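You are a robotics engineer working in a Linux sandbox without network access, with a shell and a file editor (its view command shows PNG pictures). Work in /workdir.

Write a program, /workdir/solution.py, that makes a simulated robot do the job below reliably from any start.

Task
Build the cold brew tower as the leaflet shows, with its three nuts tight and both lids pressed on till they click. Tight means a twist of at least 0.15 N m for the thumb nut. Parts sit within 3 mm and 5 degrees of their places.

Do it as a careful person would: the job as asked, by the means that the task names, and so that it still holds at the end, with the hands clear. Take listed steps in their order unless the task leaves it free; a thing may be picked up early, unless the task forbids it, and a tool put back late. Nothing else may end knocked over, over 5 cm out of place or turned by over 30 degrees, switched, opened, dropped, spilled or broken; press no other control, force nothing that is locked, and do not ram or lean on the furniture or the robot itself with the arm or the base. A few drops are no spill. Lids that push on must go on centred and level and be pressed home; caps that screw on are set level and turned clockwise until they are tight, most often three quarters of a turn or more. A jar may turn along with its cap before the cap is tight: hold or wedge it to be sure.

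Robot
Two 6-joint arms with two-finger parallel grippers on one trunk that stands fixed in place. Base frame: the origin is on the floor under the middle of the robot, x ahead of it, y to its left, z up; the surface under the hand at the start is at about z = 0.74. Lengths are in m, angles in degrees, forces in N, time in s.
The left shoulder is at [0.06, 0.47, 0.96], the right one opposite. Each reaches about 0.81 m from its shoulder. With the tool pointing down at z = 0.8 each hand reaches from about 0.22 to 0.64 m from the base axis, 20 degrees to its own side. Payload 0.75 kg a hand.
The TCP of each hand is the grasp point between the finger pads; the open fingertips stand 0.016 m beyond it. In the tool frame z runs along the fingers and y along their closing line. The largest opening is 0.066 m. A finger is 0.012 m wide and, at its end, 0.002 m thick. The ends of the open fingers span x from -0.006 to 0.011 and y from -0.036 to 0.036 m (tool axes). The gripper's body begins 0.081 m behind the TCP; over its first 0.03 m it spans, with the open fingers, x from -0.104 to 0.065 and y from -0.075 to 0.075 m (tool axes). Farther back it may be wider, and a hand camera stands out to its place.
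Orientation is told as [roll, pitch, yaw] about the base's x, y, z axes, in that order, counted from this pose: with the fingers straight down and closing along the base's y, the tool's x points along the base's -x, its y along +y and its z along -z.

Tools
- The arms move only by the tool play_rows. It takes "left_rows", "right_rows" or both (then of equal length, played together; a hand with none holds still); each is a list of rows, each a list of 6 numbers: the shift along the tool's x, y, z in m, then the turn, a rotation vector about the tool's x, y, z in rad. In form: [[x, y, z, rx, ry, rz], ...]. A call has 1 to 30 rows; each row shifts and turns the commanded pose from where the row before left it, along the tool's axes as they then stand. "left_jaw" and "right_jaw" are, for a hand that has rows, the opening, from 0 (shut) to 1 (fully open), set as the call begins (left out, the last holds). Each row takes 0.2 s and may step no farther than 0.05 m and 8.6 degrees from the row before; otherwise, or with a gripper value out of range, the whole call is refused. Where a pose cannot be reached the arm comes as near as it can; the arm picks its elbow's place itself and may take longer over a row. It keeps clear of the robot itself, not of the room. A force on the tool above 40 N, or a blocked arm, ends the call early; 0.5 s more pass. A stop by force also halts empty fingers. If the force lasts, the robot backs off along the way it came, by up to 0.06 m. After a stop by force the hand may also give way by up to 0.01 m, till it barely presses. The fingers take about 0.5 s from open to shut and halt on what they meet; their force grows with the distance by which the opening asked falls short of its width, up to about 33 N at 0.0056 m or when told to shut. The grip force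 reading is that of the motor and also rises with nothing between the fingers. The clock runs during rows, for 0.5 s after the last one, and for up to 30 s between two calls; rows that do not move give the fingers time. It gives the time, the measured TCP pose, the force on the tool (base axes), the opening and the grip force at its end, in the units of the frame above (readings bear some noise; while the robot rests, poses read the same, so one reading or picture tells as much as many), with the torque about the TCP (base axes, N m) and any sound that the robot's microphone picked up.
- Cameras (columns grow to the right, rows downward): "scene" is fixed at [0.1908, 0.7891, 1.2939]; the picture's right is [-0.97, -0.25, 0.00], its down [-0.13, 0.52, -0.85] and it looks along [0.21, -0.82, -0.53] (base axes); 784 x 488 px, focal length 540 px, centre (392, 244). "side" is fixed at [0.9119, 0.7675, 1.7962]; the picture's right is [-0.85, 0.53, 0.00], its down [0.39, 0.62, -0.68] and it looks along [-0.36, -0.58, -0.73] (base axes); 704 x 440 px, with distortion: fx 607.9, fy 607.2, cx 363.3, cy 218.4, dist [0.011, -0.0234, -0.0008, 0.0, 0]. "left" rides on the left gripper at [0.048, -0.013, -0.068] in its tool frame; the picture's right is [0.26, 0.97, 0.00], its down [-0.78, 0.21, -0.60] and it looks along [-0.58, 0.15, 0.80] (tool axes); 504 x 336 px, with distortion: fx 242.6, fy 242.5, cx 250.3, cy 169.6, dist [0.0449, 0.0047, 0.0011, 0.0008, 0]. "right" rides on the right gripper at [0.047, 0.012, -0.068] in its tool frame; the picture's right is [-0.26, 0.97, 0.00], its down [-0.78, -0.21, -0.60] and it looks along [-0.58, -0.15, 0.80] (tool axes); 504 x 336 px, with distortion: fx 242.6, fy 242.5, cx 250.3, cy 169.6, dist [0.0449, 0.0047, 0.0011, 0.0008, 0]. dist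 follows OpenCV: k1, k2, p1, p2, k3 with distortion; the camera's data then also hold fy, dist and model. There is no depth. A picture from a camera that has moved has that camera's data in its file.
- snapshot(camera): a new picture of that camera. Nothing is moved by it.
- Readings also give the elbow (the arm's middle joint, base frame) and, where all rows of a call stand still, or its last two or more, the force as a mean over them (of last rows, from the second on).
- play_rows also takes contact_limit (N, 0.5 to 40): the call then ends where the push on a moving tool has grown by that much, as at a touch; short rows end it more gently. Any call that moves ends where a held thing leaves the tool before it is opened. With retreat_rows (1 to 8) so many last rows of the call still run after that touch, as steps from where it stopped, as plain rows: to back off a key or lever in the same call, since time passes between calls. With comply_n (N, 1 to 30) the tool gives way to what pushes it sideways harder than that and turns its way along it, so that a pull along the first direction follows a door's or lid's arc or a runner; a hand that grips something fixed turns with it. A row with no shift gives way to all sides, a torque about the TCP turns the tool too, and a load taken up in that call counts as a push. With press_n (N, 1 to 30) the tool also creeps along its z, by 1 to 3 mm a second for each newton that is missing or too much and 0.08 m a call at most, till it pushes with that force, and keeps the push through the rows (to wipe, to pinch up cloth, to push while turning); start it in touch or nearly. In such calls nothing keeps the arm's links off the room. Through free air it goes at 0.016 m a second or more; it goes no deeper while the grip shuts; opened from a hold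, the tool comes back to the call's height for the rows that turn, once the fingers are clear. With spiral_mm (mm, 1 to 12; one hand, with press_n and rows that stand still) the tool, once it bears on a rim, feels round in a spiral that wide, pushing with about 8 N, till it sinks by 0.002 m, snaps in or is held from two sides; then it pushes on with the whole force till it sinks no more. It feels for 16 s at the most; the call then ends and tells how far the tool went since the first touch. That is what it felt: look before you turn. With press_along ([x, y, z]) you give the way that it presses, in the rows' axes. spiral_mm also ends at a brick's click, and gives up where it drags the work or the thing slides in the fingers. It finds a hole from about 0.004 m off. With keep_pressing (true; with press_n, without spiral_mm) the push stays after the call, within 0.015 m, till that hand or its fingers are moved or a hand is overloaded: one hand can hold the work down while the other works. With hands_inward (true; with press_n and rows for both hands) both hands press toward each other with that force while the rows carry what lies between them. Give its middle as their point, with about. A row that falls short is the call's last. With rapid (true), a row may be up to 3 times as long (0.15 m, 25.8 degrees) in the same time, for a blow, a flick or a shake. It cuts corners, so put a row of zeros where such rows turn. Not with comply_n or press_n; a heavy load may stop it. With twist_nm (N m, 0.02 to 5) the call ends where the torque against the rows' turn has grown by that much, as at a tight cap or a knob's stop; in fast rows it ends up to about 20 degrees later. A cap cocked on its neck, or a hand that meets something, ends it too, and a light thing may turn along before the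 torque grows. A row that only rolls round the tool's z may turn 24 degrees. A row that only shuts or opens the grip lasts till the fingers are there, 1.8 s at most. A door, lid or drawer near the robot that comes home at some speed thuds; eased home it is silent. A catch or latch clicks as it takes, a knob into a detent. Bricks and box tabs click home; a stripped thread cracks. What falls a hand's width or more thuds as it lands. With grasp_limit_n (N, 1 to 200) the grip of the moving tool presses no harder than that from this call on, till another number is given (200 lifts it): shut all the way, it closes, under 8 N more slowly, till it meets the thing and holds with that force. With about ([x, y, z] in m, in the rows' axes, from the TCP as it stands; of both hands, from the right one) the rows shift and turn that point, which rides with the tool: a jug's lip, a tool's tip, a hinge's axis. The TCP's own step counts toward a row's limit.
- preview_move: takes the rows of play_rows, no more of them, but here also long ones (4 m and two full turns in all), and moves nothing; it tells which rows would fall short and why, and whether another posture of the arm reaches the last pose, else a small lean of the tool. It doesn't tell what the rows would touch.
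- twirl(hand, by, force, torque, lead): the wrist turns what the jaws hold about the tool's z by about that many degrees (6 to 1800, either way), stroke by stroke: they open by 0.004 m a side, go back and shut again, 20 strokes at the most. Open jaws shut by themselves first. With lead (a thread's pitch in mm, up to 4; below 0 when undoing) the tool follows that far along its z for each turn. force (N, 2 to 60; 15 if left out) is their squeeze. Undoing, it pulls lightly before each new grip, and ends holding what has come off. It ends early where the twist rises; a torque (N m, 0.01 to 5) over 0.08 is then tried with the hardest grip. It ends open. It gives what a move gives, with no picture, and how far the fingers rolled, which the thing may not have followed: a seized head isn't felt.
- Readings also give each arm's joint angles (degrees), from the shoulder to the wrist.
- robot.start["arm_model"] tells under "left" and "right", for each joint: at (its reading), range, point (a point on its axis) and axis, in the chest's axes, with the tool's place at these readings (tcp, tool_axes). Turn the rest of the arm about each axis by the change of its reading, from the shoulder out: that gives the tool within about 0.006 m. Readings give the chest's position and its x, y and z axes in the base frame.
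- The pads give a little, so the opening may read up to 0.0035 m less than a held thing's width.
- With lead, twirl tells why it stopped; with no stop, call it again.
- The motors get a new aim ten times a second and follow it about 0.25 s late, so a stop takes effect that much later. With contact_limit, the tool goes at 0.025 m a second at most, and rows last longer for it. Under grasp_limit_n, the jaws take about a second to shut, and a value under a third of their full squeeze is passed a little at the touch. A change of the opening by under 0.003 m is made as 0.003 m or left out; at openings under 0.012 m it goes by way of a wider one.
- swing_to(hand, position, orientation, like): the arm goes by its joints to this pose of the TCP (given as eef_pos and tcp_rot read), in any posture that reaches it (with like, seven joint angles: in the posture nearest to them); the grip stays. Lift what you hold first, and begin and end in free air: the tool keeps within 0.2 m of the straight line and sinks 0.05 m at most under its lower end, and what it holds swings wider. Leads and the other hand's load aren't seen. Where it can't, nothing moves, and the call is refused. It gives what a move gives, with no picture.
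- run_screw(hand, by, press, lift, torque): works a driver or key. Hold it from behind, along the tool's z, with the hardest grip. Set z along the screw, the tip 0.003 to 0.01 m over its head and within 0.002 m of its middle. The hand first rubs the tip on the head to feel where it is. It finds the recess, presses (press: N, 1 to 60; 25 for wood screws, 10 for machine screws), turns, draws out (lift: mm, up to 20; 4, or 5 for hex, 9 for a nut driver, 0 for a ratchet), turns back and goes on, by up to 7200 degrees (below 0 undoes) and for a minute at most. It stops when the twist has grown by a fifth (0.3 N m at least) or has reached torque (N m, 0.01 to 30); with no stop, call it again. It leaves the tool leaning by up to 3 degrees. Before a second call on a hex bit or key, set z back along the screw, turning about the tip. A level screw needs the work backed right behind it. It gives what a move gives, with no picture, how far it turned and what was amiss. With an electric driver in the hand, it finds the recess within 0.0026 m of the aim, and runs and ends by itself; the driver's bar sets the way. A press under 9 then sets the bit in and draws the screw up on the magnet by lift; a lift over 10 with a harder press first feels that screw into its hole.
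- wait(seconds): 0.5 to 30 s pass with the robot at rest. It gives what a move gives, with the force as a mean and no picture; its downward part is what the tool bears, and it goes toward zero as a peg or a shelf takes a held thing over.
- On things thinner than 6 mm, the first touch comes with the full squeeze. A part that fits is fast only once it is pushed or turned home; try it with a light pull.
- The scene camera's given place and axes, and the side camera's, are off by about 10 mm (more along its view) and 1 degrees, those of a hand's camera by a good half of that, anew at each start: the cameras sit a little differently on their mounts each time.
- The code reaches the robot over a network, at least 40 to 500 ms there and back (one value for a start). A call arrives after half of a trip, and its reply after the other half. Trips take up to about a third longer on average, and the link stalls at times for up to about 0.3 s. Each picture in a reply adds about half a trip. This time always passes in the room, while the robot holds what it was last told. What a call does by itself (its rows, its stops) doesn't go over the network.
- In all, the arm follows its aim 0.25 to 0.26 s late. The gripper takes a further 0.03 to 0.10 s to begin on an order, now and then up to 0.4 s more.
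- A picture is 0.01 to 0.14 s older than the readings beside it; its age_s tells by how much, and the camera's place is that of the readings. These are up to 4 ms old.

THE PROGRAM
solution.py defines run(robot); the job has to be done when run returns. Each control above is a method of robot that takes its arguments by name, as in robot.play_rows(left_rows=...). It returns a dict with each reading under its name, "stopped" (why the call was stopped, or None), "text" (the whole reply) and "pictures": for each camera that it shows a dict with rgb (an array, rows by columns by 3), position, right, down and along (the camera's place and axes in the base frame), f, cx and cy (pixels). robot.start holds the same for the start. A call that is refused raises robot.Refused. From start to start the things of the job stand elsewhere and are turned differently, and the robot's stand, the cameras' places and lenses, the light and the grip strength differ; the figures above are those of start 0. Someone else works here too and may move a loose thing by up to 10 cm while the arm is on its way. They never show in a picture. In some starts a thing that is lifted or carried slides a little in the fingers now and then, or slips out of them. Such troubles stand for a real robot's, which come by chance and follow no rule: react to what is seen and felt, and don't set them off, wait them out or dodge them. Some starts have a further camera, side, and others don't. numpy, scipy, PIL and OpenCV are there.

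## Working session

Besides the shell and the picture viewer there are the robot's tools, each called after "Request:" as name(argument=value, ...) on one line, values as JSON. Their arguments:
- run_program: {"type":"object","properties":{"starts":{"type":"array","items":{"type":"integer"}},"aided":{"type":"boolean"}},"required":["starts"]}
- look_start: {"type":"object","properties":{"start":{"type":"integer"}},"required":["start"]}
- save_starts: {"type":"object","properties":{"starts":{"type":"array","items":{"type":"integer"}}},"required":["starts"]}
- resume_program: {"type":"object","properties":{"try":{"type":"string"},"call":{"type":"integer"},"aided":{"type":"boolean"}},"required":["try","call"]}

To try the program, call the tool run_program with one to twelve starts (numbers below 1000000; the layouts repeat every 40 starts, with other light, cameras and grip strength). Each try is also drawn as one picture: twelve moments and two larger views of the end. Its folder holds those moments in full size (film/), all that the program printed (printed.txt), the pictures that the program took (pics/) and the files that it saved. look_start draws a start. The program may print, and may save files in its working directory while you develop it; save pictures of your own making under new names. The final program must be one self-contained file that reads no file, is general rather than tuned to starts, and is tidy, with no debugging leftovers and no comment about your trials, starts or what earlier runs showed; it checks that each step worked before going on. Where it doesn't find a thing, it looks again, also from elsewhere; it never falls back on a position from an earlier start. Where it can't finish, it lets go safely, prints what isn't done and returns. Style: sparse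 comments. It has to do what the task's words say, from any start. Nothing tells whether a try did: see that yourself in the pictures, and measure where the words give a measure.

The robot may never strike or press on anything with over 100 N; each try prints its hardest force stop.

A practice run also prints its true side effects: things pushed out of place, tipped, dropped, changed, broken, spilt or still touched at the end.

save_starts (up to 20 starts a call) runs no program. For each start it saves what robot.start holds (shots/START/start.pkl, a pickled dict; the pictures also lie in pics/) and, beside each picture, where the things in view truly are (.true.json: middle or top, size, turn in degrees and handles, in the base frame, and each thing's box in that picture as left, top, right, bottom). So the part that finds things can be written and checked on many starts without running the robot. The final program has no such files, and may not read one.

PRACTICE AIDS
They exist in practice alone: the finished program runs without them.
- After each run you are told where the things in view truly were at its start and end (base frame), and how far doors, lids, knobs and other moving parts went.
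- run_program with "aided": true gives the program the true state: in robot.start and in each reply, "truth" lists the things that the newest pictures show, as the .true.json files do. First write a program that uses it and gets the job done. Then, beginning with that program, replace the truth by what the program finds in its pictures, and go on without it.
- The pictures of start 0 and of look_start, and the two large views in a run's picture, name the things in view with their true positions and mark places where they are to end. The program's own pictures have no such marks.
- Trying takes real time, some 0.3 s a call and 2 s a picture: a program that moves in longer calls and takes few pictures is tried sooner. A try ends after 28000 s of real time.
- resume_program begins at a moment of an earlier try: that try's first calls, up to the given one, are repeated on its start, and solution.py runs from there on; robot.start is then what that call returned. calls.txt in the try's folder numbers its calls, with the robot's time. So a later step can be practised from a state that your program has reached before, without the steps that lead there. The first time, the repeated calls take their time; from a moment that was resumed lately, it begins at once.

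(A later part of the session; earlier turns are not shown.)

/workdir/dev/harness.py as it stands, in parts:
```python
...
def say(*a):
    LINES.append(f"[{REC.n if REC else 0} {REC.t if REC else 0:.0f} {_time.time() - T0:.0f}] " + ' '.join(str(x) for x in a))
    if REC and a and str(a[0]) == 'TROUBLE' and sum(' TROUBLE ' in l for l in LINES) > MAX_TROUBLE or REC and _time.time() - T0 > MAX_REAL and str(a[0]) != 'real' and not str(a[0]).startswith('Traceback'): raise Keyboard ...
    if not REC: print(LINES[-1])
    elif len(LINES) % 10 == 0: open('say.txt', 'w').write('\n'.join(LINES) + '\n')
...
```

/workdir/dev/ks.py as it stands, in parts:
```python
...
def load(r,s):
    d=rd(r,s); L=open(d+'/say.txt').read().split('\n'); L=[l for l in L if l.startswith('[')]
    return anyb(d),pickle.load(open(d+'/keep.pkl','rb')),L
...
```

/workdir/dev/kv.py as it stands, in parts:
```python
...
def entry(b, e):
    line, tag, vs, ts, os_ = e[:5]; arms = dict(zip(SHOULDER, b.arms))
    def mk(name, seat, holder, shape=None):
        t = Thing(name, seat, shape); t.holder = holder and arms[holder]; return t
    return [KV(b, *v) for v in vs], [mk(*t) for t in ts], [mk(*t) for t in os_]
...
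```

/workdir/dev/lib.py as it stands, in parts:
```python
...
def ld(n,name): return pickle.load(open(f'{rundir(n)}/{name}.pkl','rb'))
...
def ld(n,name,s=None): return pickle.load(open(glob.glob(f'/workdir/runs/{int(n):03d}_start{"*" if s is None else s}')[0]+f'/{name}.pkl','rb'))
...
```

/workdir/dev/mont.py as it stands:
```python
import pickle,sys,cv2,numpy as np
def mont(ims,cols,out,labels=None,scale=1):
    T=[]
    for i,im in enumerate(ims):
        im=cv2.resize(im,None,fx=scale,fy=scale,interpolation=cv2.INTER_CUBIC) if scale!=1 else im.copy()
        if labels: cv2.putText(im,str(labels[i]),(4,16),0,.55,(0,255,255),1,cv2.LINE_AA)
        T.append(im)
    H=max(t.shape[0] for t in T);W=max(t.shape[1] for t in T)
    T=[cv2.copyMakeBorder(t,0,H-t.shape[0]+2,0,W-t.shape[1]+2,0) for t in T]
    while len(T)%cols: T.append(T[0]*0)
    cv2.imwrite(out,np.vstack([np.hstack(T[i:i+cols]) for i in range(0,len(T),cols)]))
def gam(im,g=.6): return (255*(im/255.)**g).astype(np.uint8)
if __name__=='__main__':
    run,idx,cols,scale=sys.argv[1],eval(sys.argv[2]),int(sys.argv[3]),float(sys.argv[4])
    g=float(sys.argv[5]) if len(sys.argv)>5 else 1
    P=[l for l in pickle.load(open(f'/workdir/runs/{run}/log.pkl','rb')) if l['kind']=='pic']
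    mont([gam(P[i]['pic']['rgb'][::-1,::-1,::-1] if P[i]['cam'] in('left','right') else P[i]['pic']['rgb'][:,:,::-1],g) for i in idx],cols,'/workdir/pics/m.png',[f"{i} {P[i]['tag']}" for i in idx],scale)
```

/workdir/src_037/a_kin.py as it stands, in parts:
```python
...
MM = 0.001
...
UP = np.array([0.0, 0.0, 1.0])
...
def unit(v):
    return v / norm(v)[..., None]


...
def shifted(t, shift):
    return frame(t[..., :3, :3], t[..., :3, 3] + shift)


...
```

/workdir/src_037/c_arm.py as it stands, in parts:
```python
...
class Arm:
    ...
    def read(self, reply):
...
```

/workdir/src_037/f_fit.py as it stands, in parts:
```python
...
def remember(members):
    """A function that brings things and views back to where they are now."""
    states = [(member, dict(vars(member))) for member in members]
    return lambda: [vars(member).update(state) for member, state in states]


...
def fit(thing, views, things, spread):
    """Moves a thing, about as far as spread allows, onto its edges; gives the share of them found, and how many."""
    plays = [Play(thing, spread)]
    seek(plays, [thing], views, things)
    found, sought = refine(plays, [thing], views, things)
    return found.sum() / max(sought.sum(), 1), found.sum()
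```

View /workdir/pics/ends_038b.png

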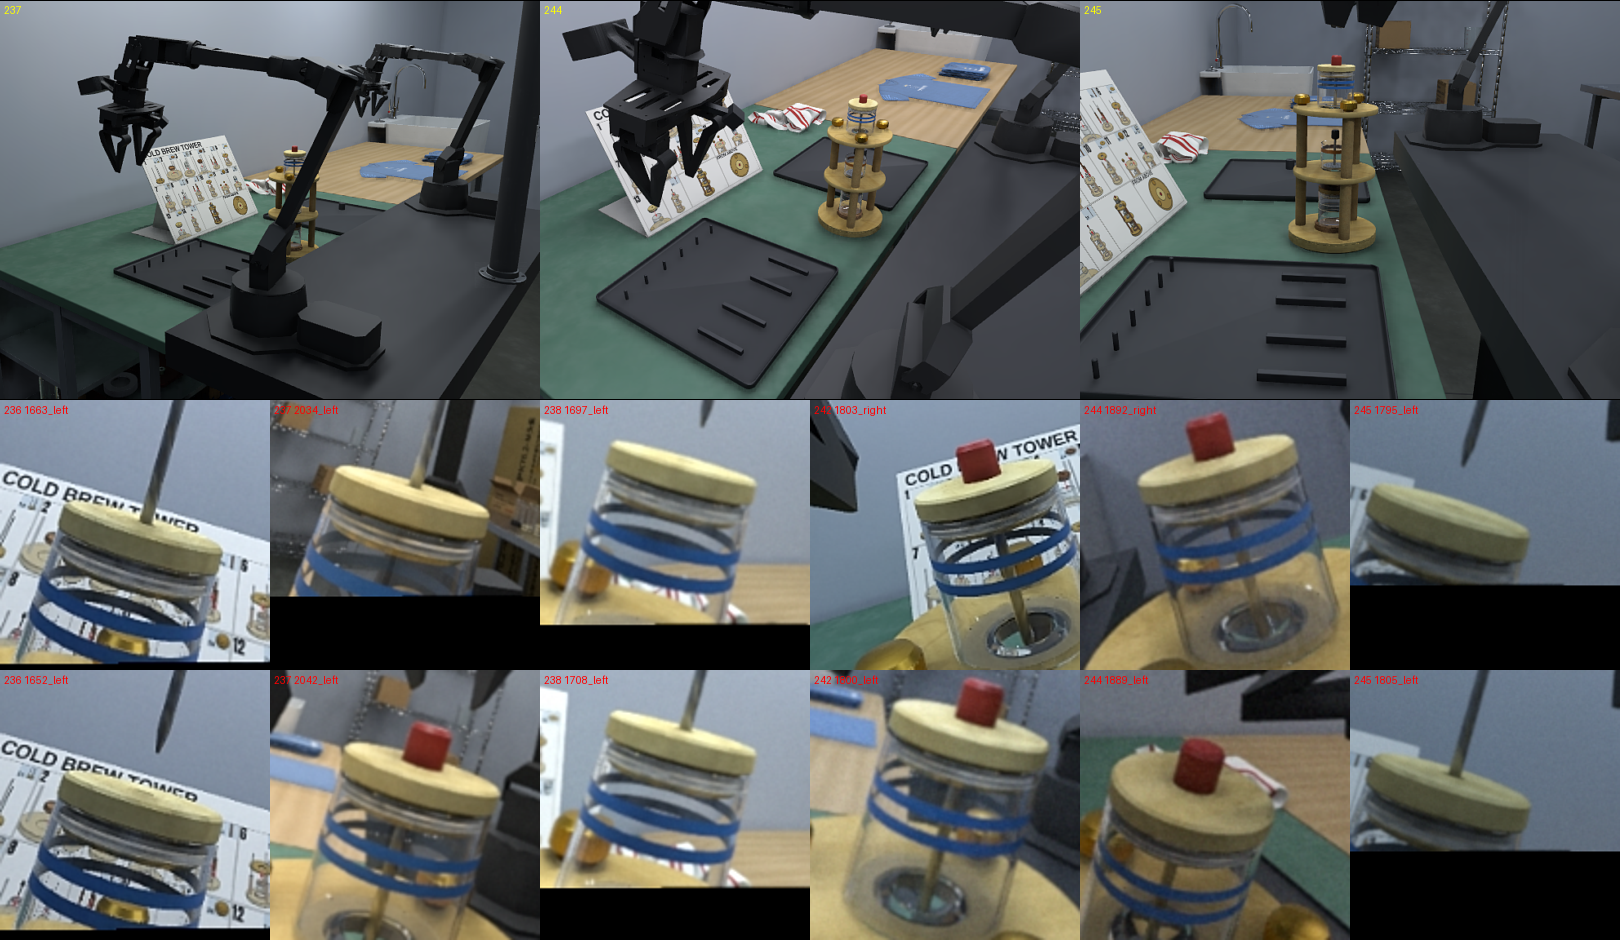

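```bash
cd /workdir/dev; export OMP_NUM_THREADS=1; cat > m18.py <<'E'
from ks import *
for s in (256,248,225,233,235,249,250,251,252,253,254,255):
    b,K,L=load('37',str(s))
    es=[e for e in K if e[1] in('check','gauge') and e[3][0][0]=='needle']
    out=[];nd=[]
    for e in es:
        V,T,O=entry(b,e); A=T+O
        tank,lid=[[t for t in A if t.name==n][0] for n in('tank','pale lid')]
        for v in V:
            if abs(unit(lid.place-v.eye)[2])>0.72: continue
            undo=remember([tank,lid]); sp=np.array([2*MM,2*MM,2*MM,0,0,0])
            a=fit(tank,[v],A,sp); lid.seat=shifted(tank.seat,0.064*UP); c=fit(lid,[v],A,np.array([.2*MM,.2*MM,1.5*MM,0,0,0]))
            if a[1]>80 and c[1]>40: out.append((lid.place-tank.place)[2]*1000-64)
            undo()
    i=[k for k,l in enumerate(L) if '===== pale lid' in l][0]
    print(s,np.round(out,1),'|',[l.split('] ',1)[1][:60] for l in L[i:] if 'force' in l and 'snap' in l or 'CHECK needle' in l])
E
timeout 250 python3 m18.py; cd ..; awk '/===== pale lid/{p=1} p' runs/037_start256/say.txt | grep -v "viewpoints\|tower 0\|in hand\|gauge" | cut -c1-130 | tail -26
```

```text
256 [ 0.  -0.3] | ['force 3 [-0.14  0.6   2.28] [2.8 6.9 9.9] snap', 'CHECK needle 1.07 [ 0.48  0.09 -0.09] [-0.26 -0.19]']
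248 [-1.2 -1.5 -1.5 -1.1 -1.4 -1.1] | ['force 12 [ 0.02  0.12 -0.86] [ 1.6 -1.8 16.2] snap', 'CHECK needle 0.93 [ 0.01  0.42 -0.78] [0.66 0.91]']
225 [-0.7 -1.2 -1.5 -1.2] | ['force 9 [ 0.56  0.16 -1.13] [ 3.2  4.2 14.3] snap', 'CHECK needle 1.1 [ 0.81  0.   -0.22] [-0.25 -0.1 ]']
233 [-1.4 -1.3 -1.5 -1.1] | ['force 12 [-0.57 -0.18 -0.7 ] [-2.9 -3.2 11.5] snap', 'CHECK needle 0.71 [-0.27  0.94  0.08] [0.16 0.09]']
235 [-1.2 -1.1 -1.  -1.2 -1.7 -0.9] | ['force 12 [ 0.73 -0.14 -0.61] [-1.1 -2.4 11.4] snap', 'CHECK needle 0.97 [-0.24  0.27 -0.59] [-0.53 -0.16]']
249 [-1.2 -1.3 -1.3 -1.3 -1.4 -1.4] | ['force 9 [ 0.07  0.6  -0.06] [ 2.4  4.4 14.3] snap', 'CHECK needle 1.03 [-0.42  0.91 -0.33] [-0.26 -0.55]']
250 [-1.1 -1.4 -1.5 -1.2 -1.4 -0.7] | ['force 9 [ 0.21  0.7  -0.69] [ 3.2  4.4 14.1] snap', 'CHECK needle 1.04 [-0.52 -0.22 -0.69] [ 0.02 -0.21]']
251 [-1.2 -1.5 -1.5 -0.2] | ['force 12 [ 0.27  0.25 -0.34] [-0.9 -1.7 12.6] snap', 'CHECK needle 1.12 [-0.48  0.16 -0.48] [-0.09 -0.43]']
252 [-0.7 -1.5 -0.9] | ['force 12 [ 1.2  -0.24 -0.06] [ 2.   2.6 16.5] snap', 'CHECK needle 1.11 [-0.15 -0.08 -0.46] [-0.18  0.22]']
253 [-1.3 -1.1 -1.1 -1.4 -1.2 -0.9] | ['force 12 [-0.29  0.24 -0.32] [ 3.2  4.2 17.1] snap', 'CHECK needle 1.13 [ 0.68 -0.68 -0.54] [-0.25 -0.2 ]']
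254 [-1.4 -1.2 -1.2 -1.3] | ['force 9 [ 0.38  0.2  -0.05] [ 2.   2.9 13.6] snap', 'CHECK needle 1.1 [-0.16  0.45 -0.41] [ 0.01 -0.23]']
255 [-1.6 -1.4 -1.5 -1.1] | ['force 12 [ 0.22 -0.07 -0.02] [-1.4 -3.4 12.8] snap', 'CHECK needle 0.94 [ 0.41 -0.61 -0.47] [0.13 0.02]']
[1370 2572 3101] off [-5.57  2.28 20.03] 0.3 0.28
[1376 2582 3120] probed [ 0.09 -0.07 12.48] [ 0.56 -0.11 -6.7 ] [6.3 7.  4.5]
[1384 2590 3168] in? [ 3.34 -6.08  0.55]
[1392 2600 3188] CHECK pale lid 1.17 [-0.66  0.85  0.52] [-1.33  0.9 ]
[1392 2600 3188] press right 1.24 9
[1400 2616 3203] ODD play_rows {'heard': 'snap'}
[1403 2619 3208] force 3 [-0.14  0.6   2.28] [2.8 6.9 9.9] snap
[1404 2620 3213] CHECKPOINT 16
[1404 2620 3213] ===== needle
[1410 2634 3223] inspect needle 0.97 [ 0.35 -1.69  1.3 ] [ 454.14 -462.33  741.96]
[1410 2634 3224] plan needle right 0.45 (0.0, 71, 0.086, array([ 26.,  47.,  91., -54.,  96., 145.]))
[1416 2650 3234] last look 0.98 1.13 [ 0.21 -0.22 -0.33]
[1418 2653 3236] reach [ 0.19 -0.1   0.26] [-5. -2.  3.]
[1419 2654 3237] grip 14.8 [ 1.26  0.87 -0.76]
[1421 2657 3239] bring 0.53 [[37.0, 35.0, 49.0, 71.0, 99.0, -86.0], [37.0, 35.0, 65.0, 70.0, 93.0, -102.0]]
[1433 2684 3268] off [-4.33  0.26 87.58] 0.6 0.58
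[1441 2694 3284] probed [-0.33 -0.07 76.83] [  0.43   0.28 -11.36] [6.5 4.2 0.3]
[1447 2701 3294] in? [ 2.92 -9.04  0.36]
[1448 2704 3299] lower 32 [ 0.21 -0.05 -0.85] [0.4 0.9 1.9]
[1449 2706 3303] lower -2 [1.16 0.62 1.47] [2.2 1.6 3.3]
[1457 2716 3315] CHECK needle 1.07 [ 0.48  0.09 -0.09] [-0.26 -0.19]
[1466 2734 3328] FILTER True [-2.26 -2.33 -0.  ]
[1470 2744 3333] filter plan right 3.6 95
[1476 2758 3349] post right 11.799999999999999
[1488 2776 3373] FILTER True [ 0.39  0.03 -0.  ]
[1491 2783 3378] real 3378 cpu 386
```

```bash
cd /workdir/dev; export OMP_NUM_THREADS=1; ls -l --time-style=full-iso ../runs/038_start2*/film.png | awk '{print $7,$9}' | cut -c1-8,19-; python3 - <<'E'
from lib import *
for s,a,z in ((256,1390,1405),):
  for n,name,kw,o in ld(37,'calls',s):
    if a<=n<=z:
        print(n,name,{k:(len(v) if k.endswith('rows') else v) for k,v in kw.items() if k not in('position','orientation','like')},o.get('time'),'R',o.get('right_eef_pos'),o.get('right_wrist_force'),o.get('right_grip_width'),'L',o.get('left_eef_pos'),o.get('heard'))
for r in (35,36,37):
  for d in sorted(glob.glob(f'/workdir/runs/0{r}_start*')):
    L=open(d+'/say.txt').read().split('\n')
    ev=[(int(l[1:].split()[0]),l.split('] ',1)[1]) for l in L if l.startswith('[') and '] ' in l]
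    out=[]
    for k,(n,t) in enumerate(ev):
        if t.startswith('ODD') and 'snap' in t:
            lid=[x for _,x in ev[:k] if x.startswith('=====')][-1][6:]
            nxt=ev[k+1]
            out.append(f"{lid}:{nxt[1].split()[1] if nxt[0]==n and nxt[1].startswith('force') else 'EARLY@%d(%s)'%(n,nxt[1][:12])}")
    print(r,d[-3:],out)
E
```

```text
00:00:00 ../runs/038_start236/film.png
00:00:00 ../runs/038_start237/film.png
00:00:00 ../runs/038_start238/film.png
00:00:00 ../runs/038_start239/film.png
00:00:00 ../runs/038_start240/film.png
00:00:00 ../runs/038_start241/film.png
00:00:00 ../runs/038_start242/film.png
00:00:00 ../runs/038_start243/film.png
00:00:00 ../runs/038_start244/film.png
00:00:00 ../runs/038_start245/film.png
1390 snapshot {'camera': 'left'} None R None None None L None None
1391 play_rows {'right_rows': 6} 2600.4 R [0.3451, -0.0857, 1.1282] [2.0, 1.4, -1.1] 0.0661 L [0.2769, 0.0361, 1.0625] None
1392 snapshot {'camera': 'right'} None R None None None L None None
1393 play_rows {'left_rows': 20} 2606.3 R [0.3451, -0.0861, 1.1299] [2.5, 1.1, 0.2] 0.0661 L [0.3343, 0.5289, 1.1031] None
1394 play_rows {'right_rows': 1, 'right_jaw': 0.3333333333333333, 'grasp_limit_n': 200.0} 2607.5 R [0.3446, -0.0866, 1.131] [-1.4, -2.2, -3.3] 0.022 L [0.3343, 0.5289, 1.1033] None
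1395 play_rows {'right_rows': 11} 2610.4 R [0.3408, -0.0221, 1.0621] [-4.5, -8.0, -4.2] 0.022 L [0.3346, 0.5291, 1.1037] None
1396 snapshot {'camera': 'right'} None R None None None L None None
1397 play_rows {'right_rows': 4} 2612.1 R [0.3413, -0.0217, 1.0636] [-4.6, -8.6, -4.7] 0.022 L [0.3347, 0.5292, 1.1039] None
1398 play_rows {'right_rows': 5} 2613.7 R [0.3414, -0.0216, 1.0548] [6.6, 10.0, 4.3] 0.022 L [0.3347, 0.5292, 1.1042] None
1399 play_rows {'right_rows': 2} 2614.7 R [0.3416, -0.0211, 1.0494] [0.4, 0.7, 4.9] 0.022 L [0.3346, 0.5293, 1.1044] None
1400 play_rows {'right_rows': 2} 2615.6 R [0.3398, -0.0214, 1.052] [-4.4, -7.5, -3.8] 0.022 L [0.3346, 0.5293, 1.1045] snap
1401 play_rows {'right_rows': 2} 2616.6 R [0.3403, -0.0211, 1.0526] [-4.5, -8.6, -3.6] 0.022 L [0.3346, 0.5293, 1.1047] None
1402 play_rows {'right_rows': 2} 2617.6 R [0.3401, -0.0204, 1.0503] [-6.6, -7.8, -3.6] 0.022 L [0.3346, 0.5293, 1.1048] None
1403 play_rows {'right_rows': 3} 2618.8 R [0.3406, -0.0199, 1.0494] [2.8, 6.9, 9.9] 0.022 L [0.3346, 0.5294, 1.1049] None
1404 play_rows {'right_rows': 5} 2620.4 R [0.3401, -0.0211, 1.0585] [-6.2, -9.1, -2.8] 0.022 L [0.3349, 0.5293, 1.1052] None
1405 play_rows {'right_rows': 1, 'right_jaw': 1.0, 'grasp_limit_n': 200.0} 2622.3 R [0.3399, -0.0224, 1.0568] [-0.3, -0.7, -0.7] 0.0661 L [0.3349, 0.5294, 1.1053] None
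35 212 ['brown lid:12', 'pale lid:3']
35 213 ['brown lid:9', 'pale lid:9']
35 214 ['brown lid:12', 'pale lid:12']
35 215 ['brown lid:12', 'pale lid:9']
35 216 ['brown lid:12', 'pale lid:9']
35 217 ['brown lid:12', 'pale lid:9']
35 218 ['brown lid:12', 'pale lid:9']
35 219 ['brown lid:12', 'pale lid:12']
35 220 ['brown lid:12']
35 221 ['brown lid:12', 'pale lid:9']
35 222 ['brown lid:12', 'pale lid:9']
35 223 ['brown lid:12']
36 224 ['brown lid:15', 'pale lid:9']
36 225 []
36 226 ['brown lid:15', 'pale lid:12']
36 227 ['brown lid:12', 'pale lid:12']
36 228 ['brown lid:12', 'pale lid:12']
36 229 ['brown lid:9', 'pale lid:12']
36 230 ['brown lid:12', 'pale lid:12']
36 231 ['brown lid:12', 'pale lid:12']
36 232 ['brown lid:12', 'pale lid:12']
36 233 []
36 234 ['brown lid:12', 'pale lid:12']
36 235 ['brown lid:12', 'pale lid:12']
37 225 ['brown lid:12', 'pale lid:9']
37 233 ['brown lid:12', 'pale lid:12']
37 235 ['brown lid:9', 'pale lid:12']
37 248 ['brown lid:12', 'pale lid:12']
37 249 ['brown lid:12', 'pale lid:9']
37 250 ['brown lid:12', 'pale lid:9']
37 251 ['brown lid:EARLY@377(tower 0.8 [0)', 'pale lid:12']
37 252 ['brown lid:12', 'pale lid:12']
37 253 ['brown lid:12', 'pale lid:12']
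37 254 ['brown lid:12', 'pale lid:9']
37 255 ['brown lid:12', 'pale lid:12']
37 256 ['brown lid:12', 'pale lid:EARLY@1400(force 3 [-0.)']
```

```bash
cd /workdir; python3 - <<'E'
import glob
for s in range(236,246):
    C=[l.split() for l in open(f'runs/038_start{s}/calls.txt')]
    C=[c for c in C if c and c[0].isdigit()]
    t=[float(c[1]) for c in C]
    print(s,' '.join({'snapshot':'|S|','swing_to':'w','wait':'_'}.get(c[3],f'{t[i]-t[i-1]:.1f}') for i,c in list(enumerate(C))[-118:-40]))
E
```

```text
236 1.4 1.1 2.6 |S| 6.5 1.6 |S| 1.7 1.4 5.9 |S| 2.9 2.6 w |S| |S| 3.8 1.6 1.2 _ |S| 2.2 w 2.6 2.1 |S| |S| 3.2 1.4 1.4 1.6 2.2 |S| 2.6 |S| 6.5 1.2 4.2 6.6 |S| 1.8 1.4 1.0 1.2 1.2 1.2 1.1 1.4 1.2 2.4 2.5 4.6 |S| 5.2 |S| 2.4 2.9 2.0 |S| 1.2 1.0 1.0 1.0 1.4 1.7 2.7 |S| 4.8 1.6 |S| 1.6 1.4 6.8 |S| 6.6 5.0 2.3 |S|
237 _ |S| 3.7 3.2 |S| |S| 2.9 1.0 1.4 1.7 2.4 |S| 3.0 |S| 6.1 1.2 4.1 1.7 |S| 1.8 1.4 1.1 1.0 1.0 1.1 1.2 1.4 1.4 1.5 2.6 5.0 |S| 4.4 |S| 2.5 4.1 2.0 |S| 1.3 1.6 1.8 2.7 |S| 5.1 1.6 |S| 1.8 1.4 6.9 |S| 6.5 4.0 w 2.0 1.7 |S| |S| 3.3 1.1 1.0 1.6 1.5 _ |S| 3.0 2.1 w 3.1 2.8 |S| |S| 4.1 1.8 1.0 1.4 1.6 2.6 |S|
238 4.2 |S| 2.2 2.2 2.2 |S| 1.6 1.3 1.3 1.2 1.6 1.2 1.3 1.2 1.7 2.8 |S| 5.2 1.8 |S| 2.0 1.7 7.9 2.3 |S| 4.3 3.3 w |S| |S| 3.9 1.4 1.4 1.9 1.4 _ |S| w 3.0 2.9 |S| |S| 4.0 1.2 1.7 1.8 2.9 |S| 3.1 |S| 6.3 5.3 |S| 5.6 1.8 |S| 2.8 5.8 2.2 |S| 1.6 1.8 1.8 2.8 |S| 5.0 1.9 |S| 2.0 1.7 6.5 |S| 6.6 4.2 w 1.8 |S| |S|
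239 |S| 2.0 1.7 6.9 |S| 3.8 3.2 w 2.2 |S| |S| 2.7 1.2 1.2 1.2 1.3 1.2 1.9 1.4 _ |S| 3.3 w 3.1 2.8 |S| |S| 2.8 1.2 1.6 1.8 2.3 2.6 |S| 3.5 |S| 5.9 1.6 2.4 |S| 2.0 1.8 1.2 1.2 1.4 1.4 1.4 1.4 1.8 1.2 3.4 4.4 |S| 5.1 |S| 3.0 4.6 w 2.4 1.8 2.2 |S| 1.5 1.2 1.2 1.2 1.6 1.4 1.6 2.8 |S| 3.5 w 4.5 1.8 |S| 1.9 1.6
240 |S| |S| 2.5 1.2 1.6 1.8 3.5 |S| 2.5 |S| 4.1 4.8 1.4 1.9 2.6 |S| 1.9 1.6 1.2 1.4 1.6 1.4 1.4 1.8 1.2 2.7 4.7 |S| 4.6 |S| 2.6 2.2 2.2 |S| 1.4 1.8 1.2 1.2 1.8 2.8 |S| 5.0 1.8 |S| 1.8 1.6 6.2 |S| 2.7 4.6 5.4 |S| |S| 2.7 1.2 1.2 1.2 1.1 1.2 1.8 1.7 _ |S| 6.4 4.6 1.8 |S| |S| 3.7 2.2 1.5 1.6 1.7 2.2 |S| 1.8 3.0 |S|
241 1.5 1.2 1.1 1.1 1.5 5.8 2.7 |S| 5.1 1.8 |S| 1.8 1.5 6.4 |S| 2.5 |S| |S| 2.6 1.2 1.1 1.2 1.1 1.2 1.5 1.4 _ |S| 2.6 |S| |S| 2.6 1.1 1.6 1.7 2.5 |S| 2.5 |S| 5.9 1.1 2.3 |S| 1.9 1.8 1.1 1.2 1.1 1.3 1.4 1.4 1.5 1.9 3.2 4.0 |S| 5.7 |S| 2.8 3.6 2.2 |S| 1.4 1.2 1.5 2.1 2.7 |S| 4.7 1.7 |S| 1.9 1.5 6.9 |S| 2.5 4.4 |S|
242 2.6 |S| 4.6 4.6 |S| 1.5 1.4 8.4 2.2 |S| 4.7 3.0 w |S| |S| 3.7 1.0 1.0 1.5 1.2 _ |S| 4.0 w 3.0 2.8 |S| |S| 3.7 1.9 1.3 1.6 3.0 |S| 2.6 |S| 3.6 4.5 1.0 1.7 2.0 |S| 1.7 1.6 1.0 0.9 1.0 1.2 1.3 1.9 3.1 4.2 |S| 4.3 1.6 |S| 2.5 4.3 w 2.1 1.6 2.0 |S| 1.2 1.4 1.0 1.0 1.5 2.6 |S| 2.9 w 3.5 2.0 |S| 1.5 1.4 4.8
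243 4.9 2.6 |S| |S| 2.5 1.2 1.4 1.6 2.2 |S| 2.5 |S| 6.3 1.0 4.1 |S| 1.7 1.6 0.9 1.1 1.0 1.2 1.2 1.2 1.2 1.3 1.8 3.0 5.0 |S| 4.4 |S| 2.4 4.2 2.0 |S| 1.2 1.2 1.3 1.8 2.6 |S| 4.9 1.6 |S| 1.6 1.4 6.6 |S| 3.0 3.0 w 1.6 |S| |S| 2.3 0.9 1.0 1.6 1.2 _ |S| 2.5 1.6 w 3.0 2.2 |S| |S| 3.3 2.0 2.1 1.4 1.6 2.9 |S| 1.8 2.3
244 1.3 2.6 |S| 4.7 2.1 |S| 1.7 1.5 6.0 |S| 2.5 3.1 |S| |S| 2.5 1.0 1.1 1.2 1.0 1.1 1.7 1.3 _ |S| 3.5 2.1 |S| |S| 2.4 1.1 1.5 1.6 2.3 |S| 2.2 2.1 |S| 5.5 1.0 3.8 1.7 |S| 1.8 1.5 1.3 1.3 1.3 1.7 1.3 3.0 4.3 |S| 5.3 |S| 2.6 4.8 4.7 2.1 2.1 |S| 1.3 1.1 1.1 1.5 1.0 1.1 1.9 2.7 |S| 4.8 4.0 2.7 |S| 1.8 1.4 6.3 |S| 4.5
245 1.8 |S| 2.0 1.8 1.1 1.2 1.2 1.1 1.4 1.5 1.3 1.6 1.2 2.5 4.8 |S| 5.0 |S| 3.2 |S| 2.3 |S| 2.3 |S| 2.5 |S| 2.5 |S| 3.5 |S| 2.3 |S| 10.6 |S| 4.6 |S| 5.0 |S| 2.2 |S| 2.3 |S| 2.1 |S| 2.7 |S| 3.5 |S| 2.3 |S| 10.5 |S| 4.6 |S| 2.6 4.7 4.5 2.2 |S| 1.4 1.6 1.9 2.8 |S| 7.1 1.7 |S| 1.8 1.5 7.2 |S| 3.7 2.8 w 2.1 |S| |S| 3.3
```

```bash
cd /workdir; cmp solution.py dev/final_038.py && echo "same as batch 038 file"; python3 -m py_compile solution.py && echo compiles; wc -l solution.py; grep -nE "open\(|np\.load|pickle|imwrite|imread|truth" solution.py | head; ls -d runs/038_*
```

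```text
same as batch 038 file
compiles
2667 solution.py
runs/038_start236
runs/038_start237
runs/038_start238
runs/038_start239
runs/038_start240
runs/038_start241
runs/038_start242
runs/038_start243
runs/038_start244
runs/038_start245
```

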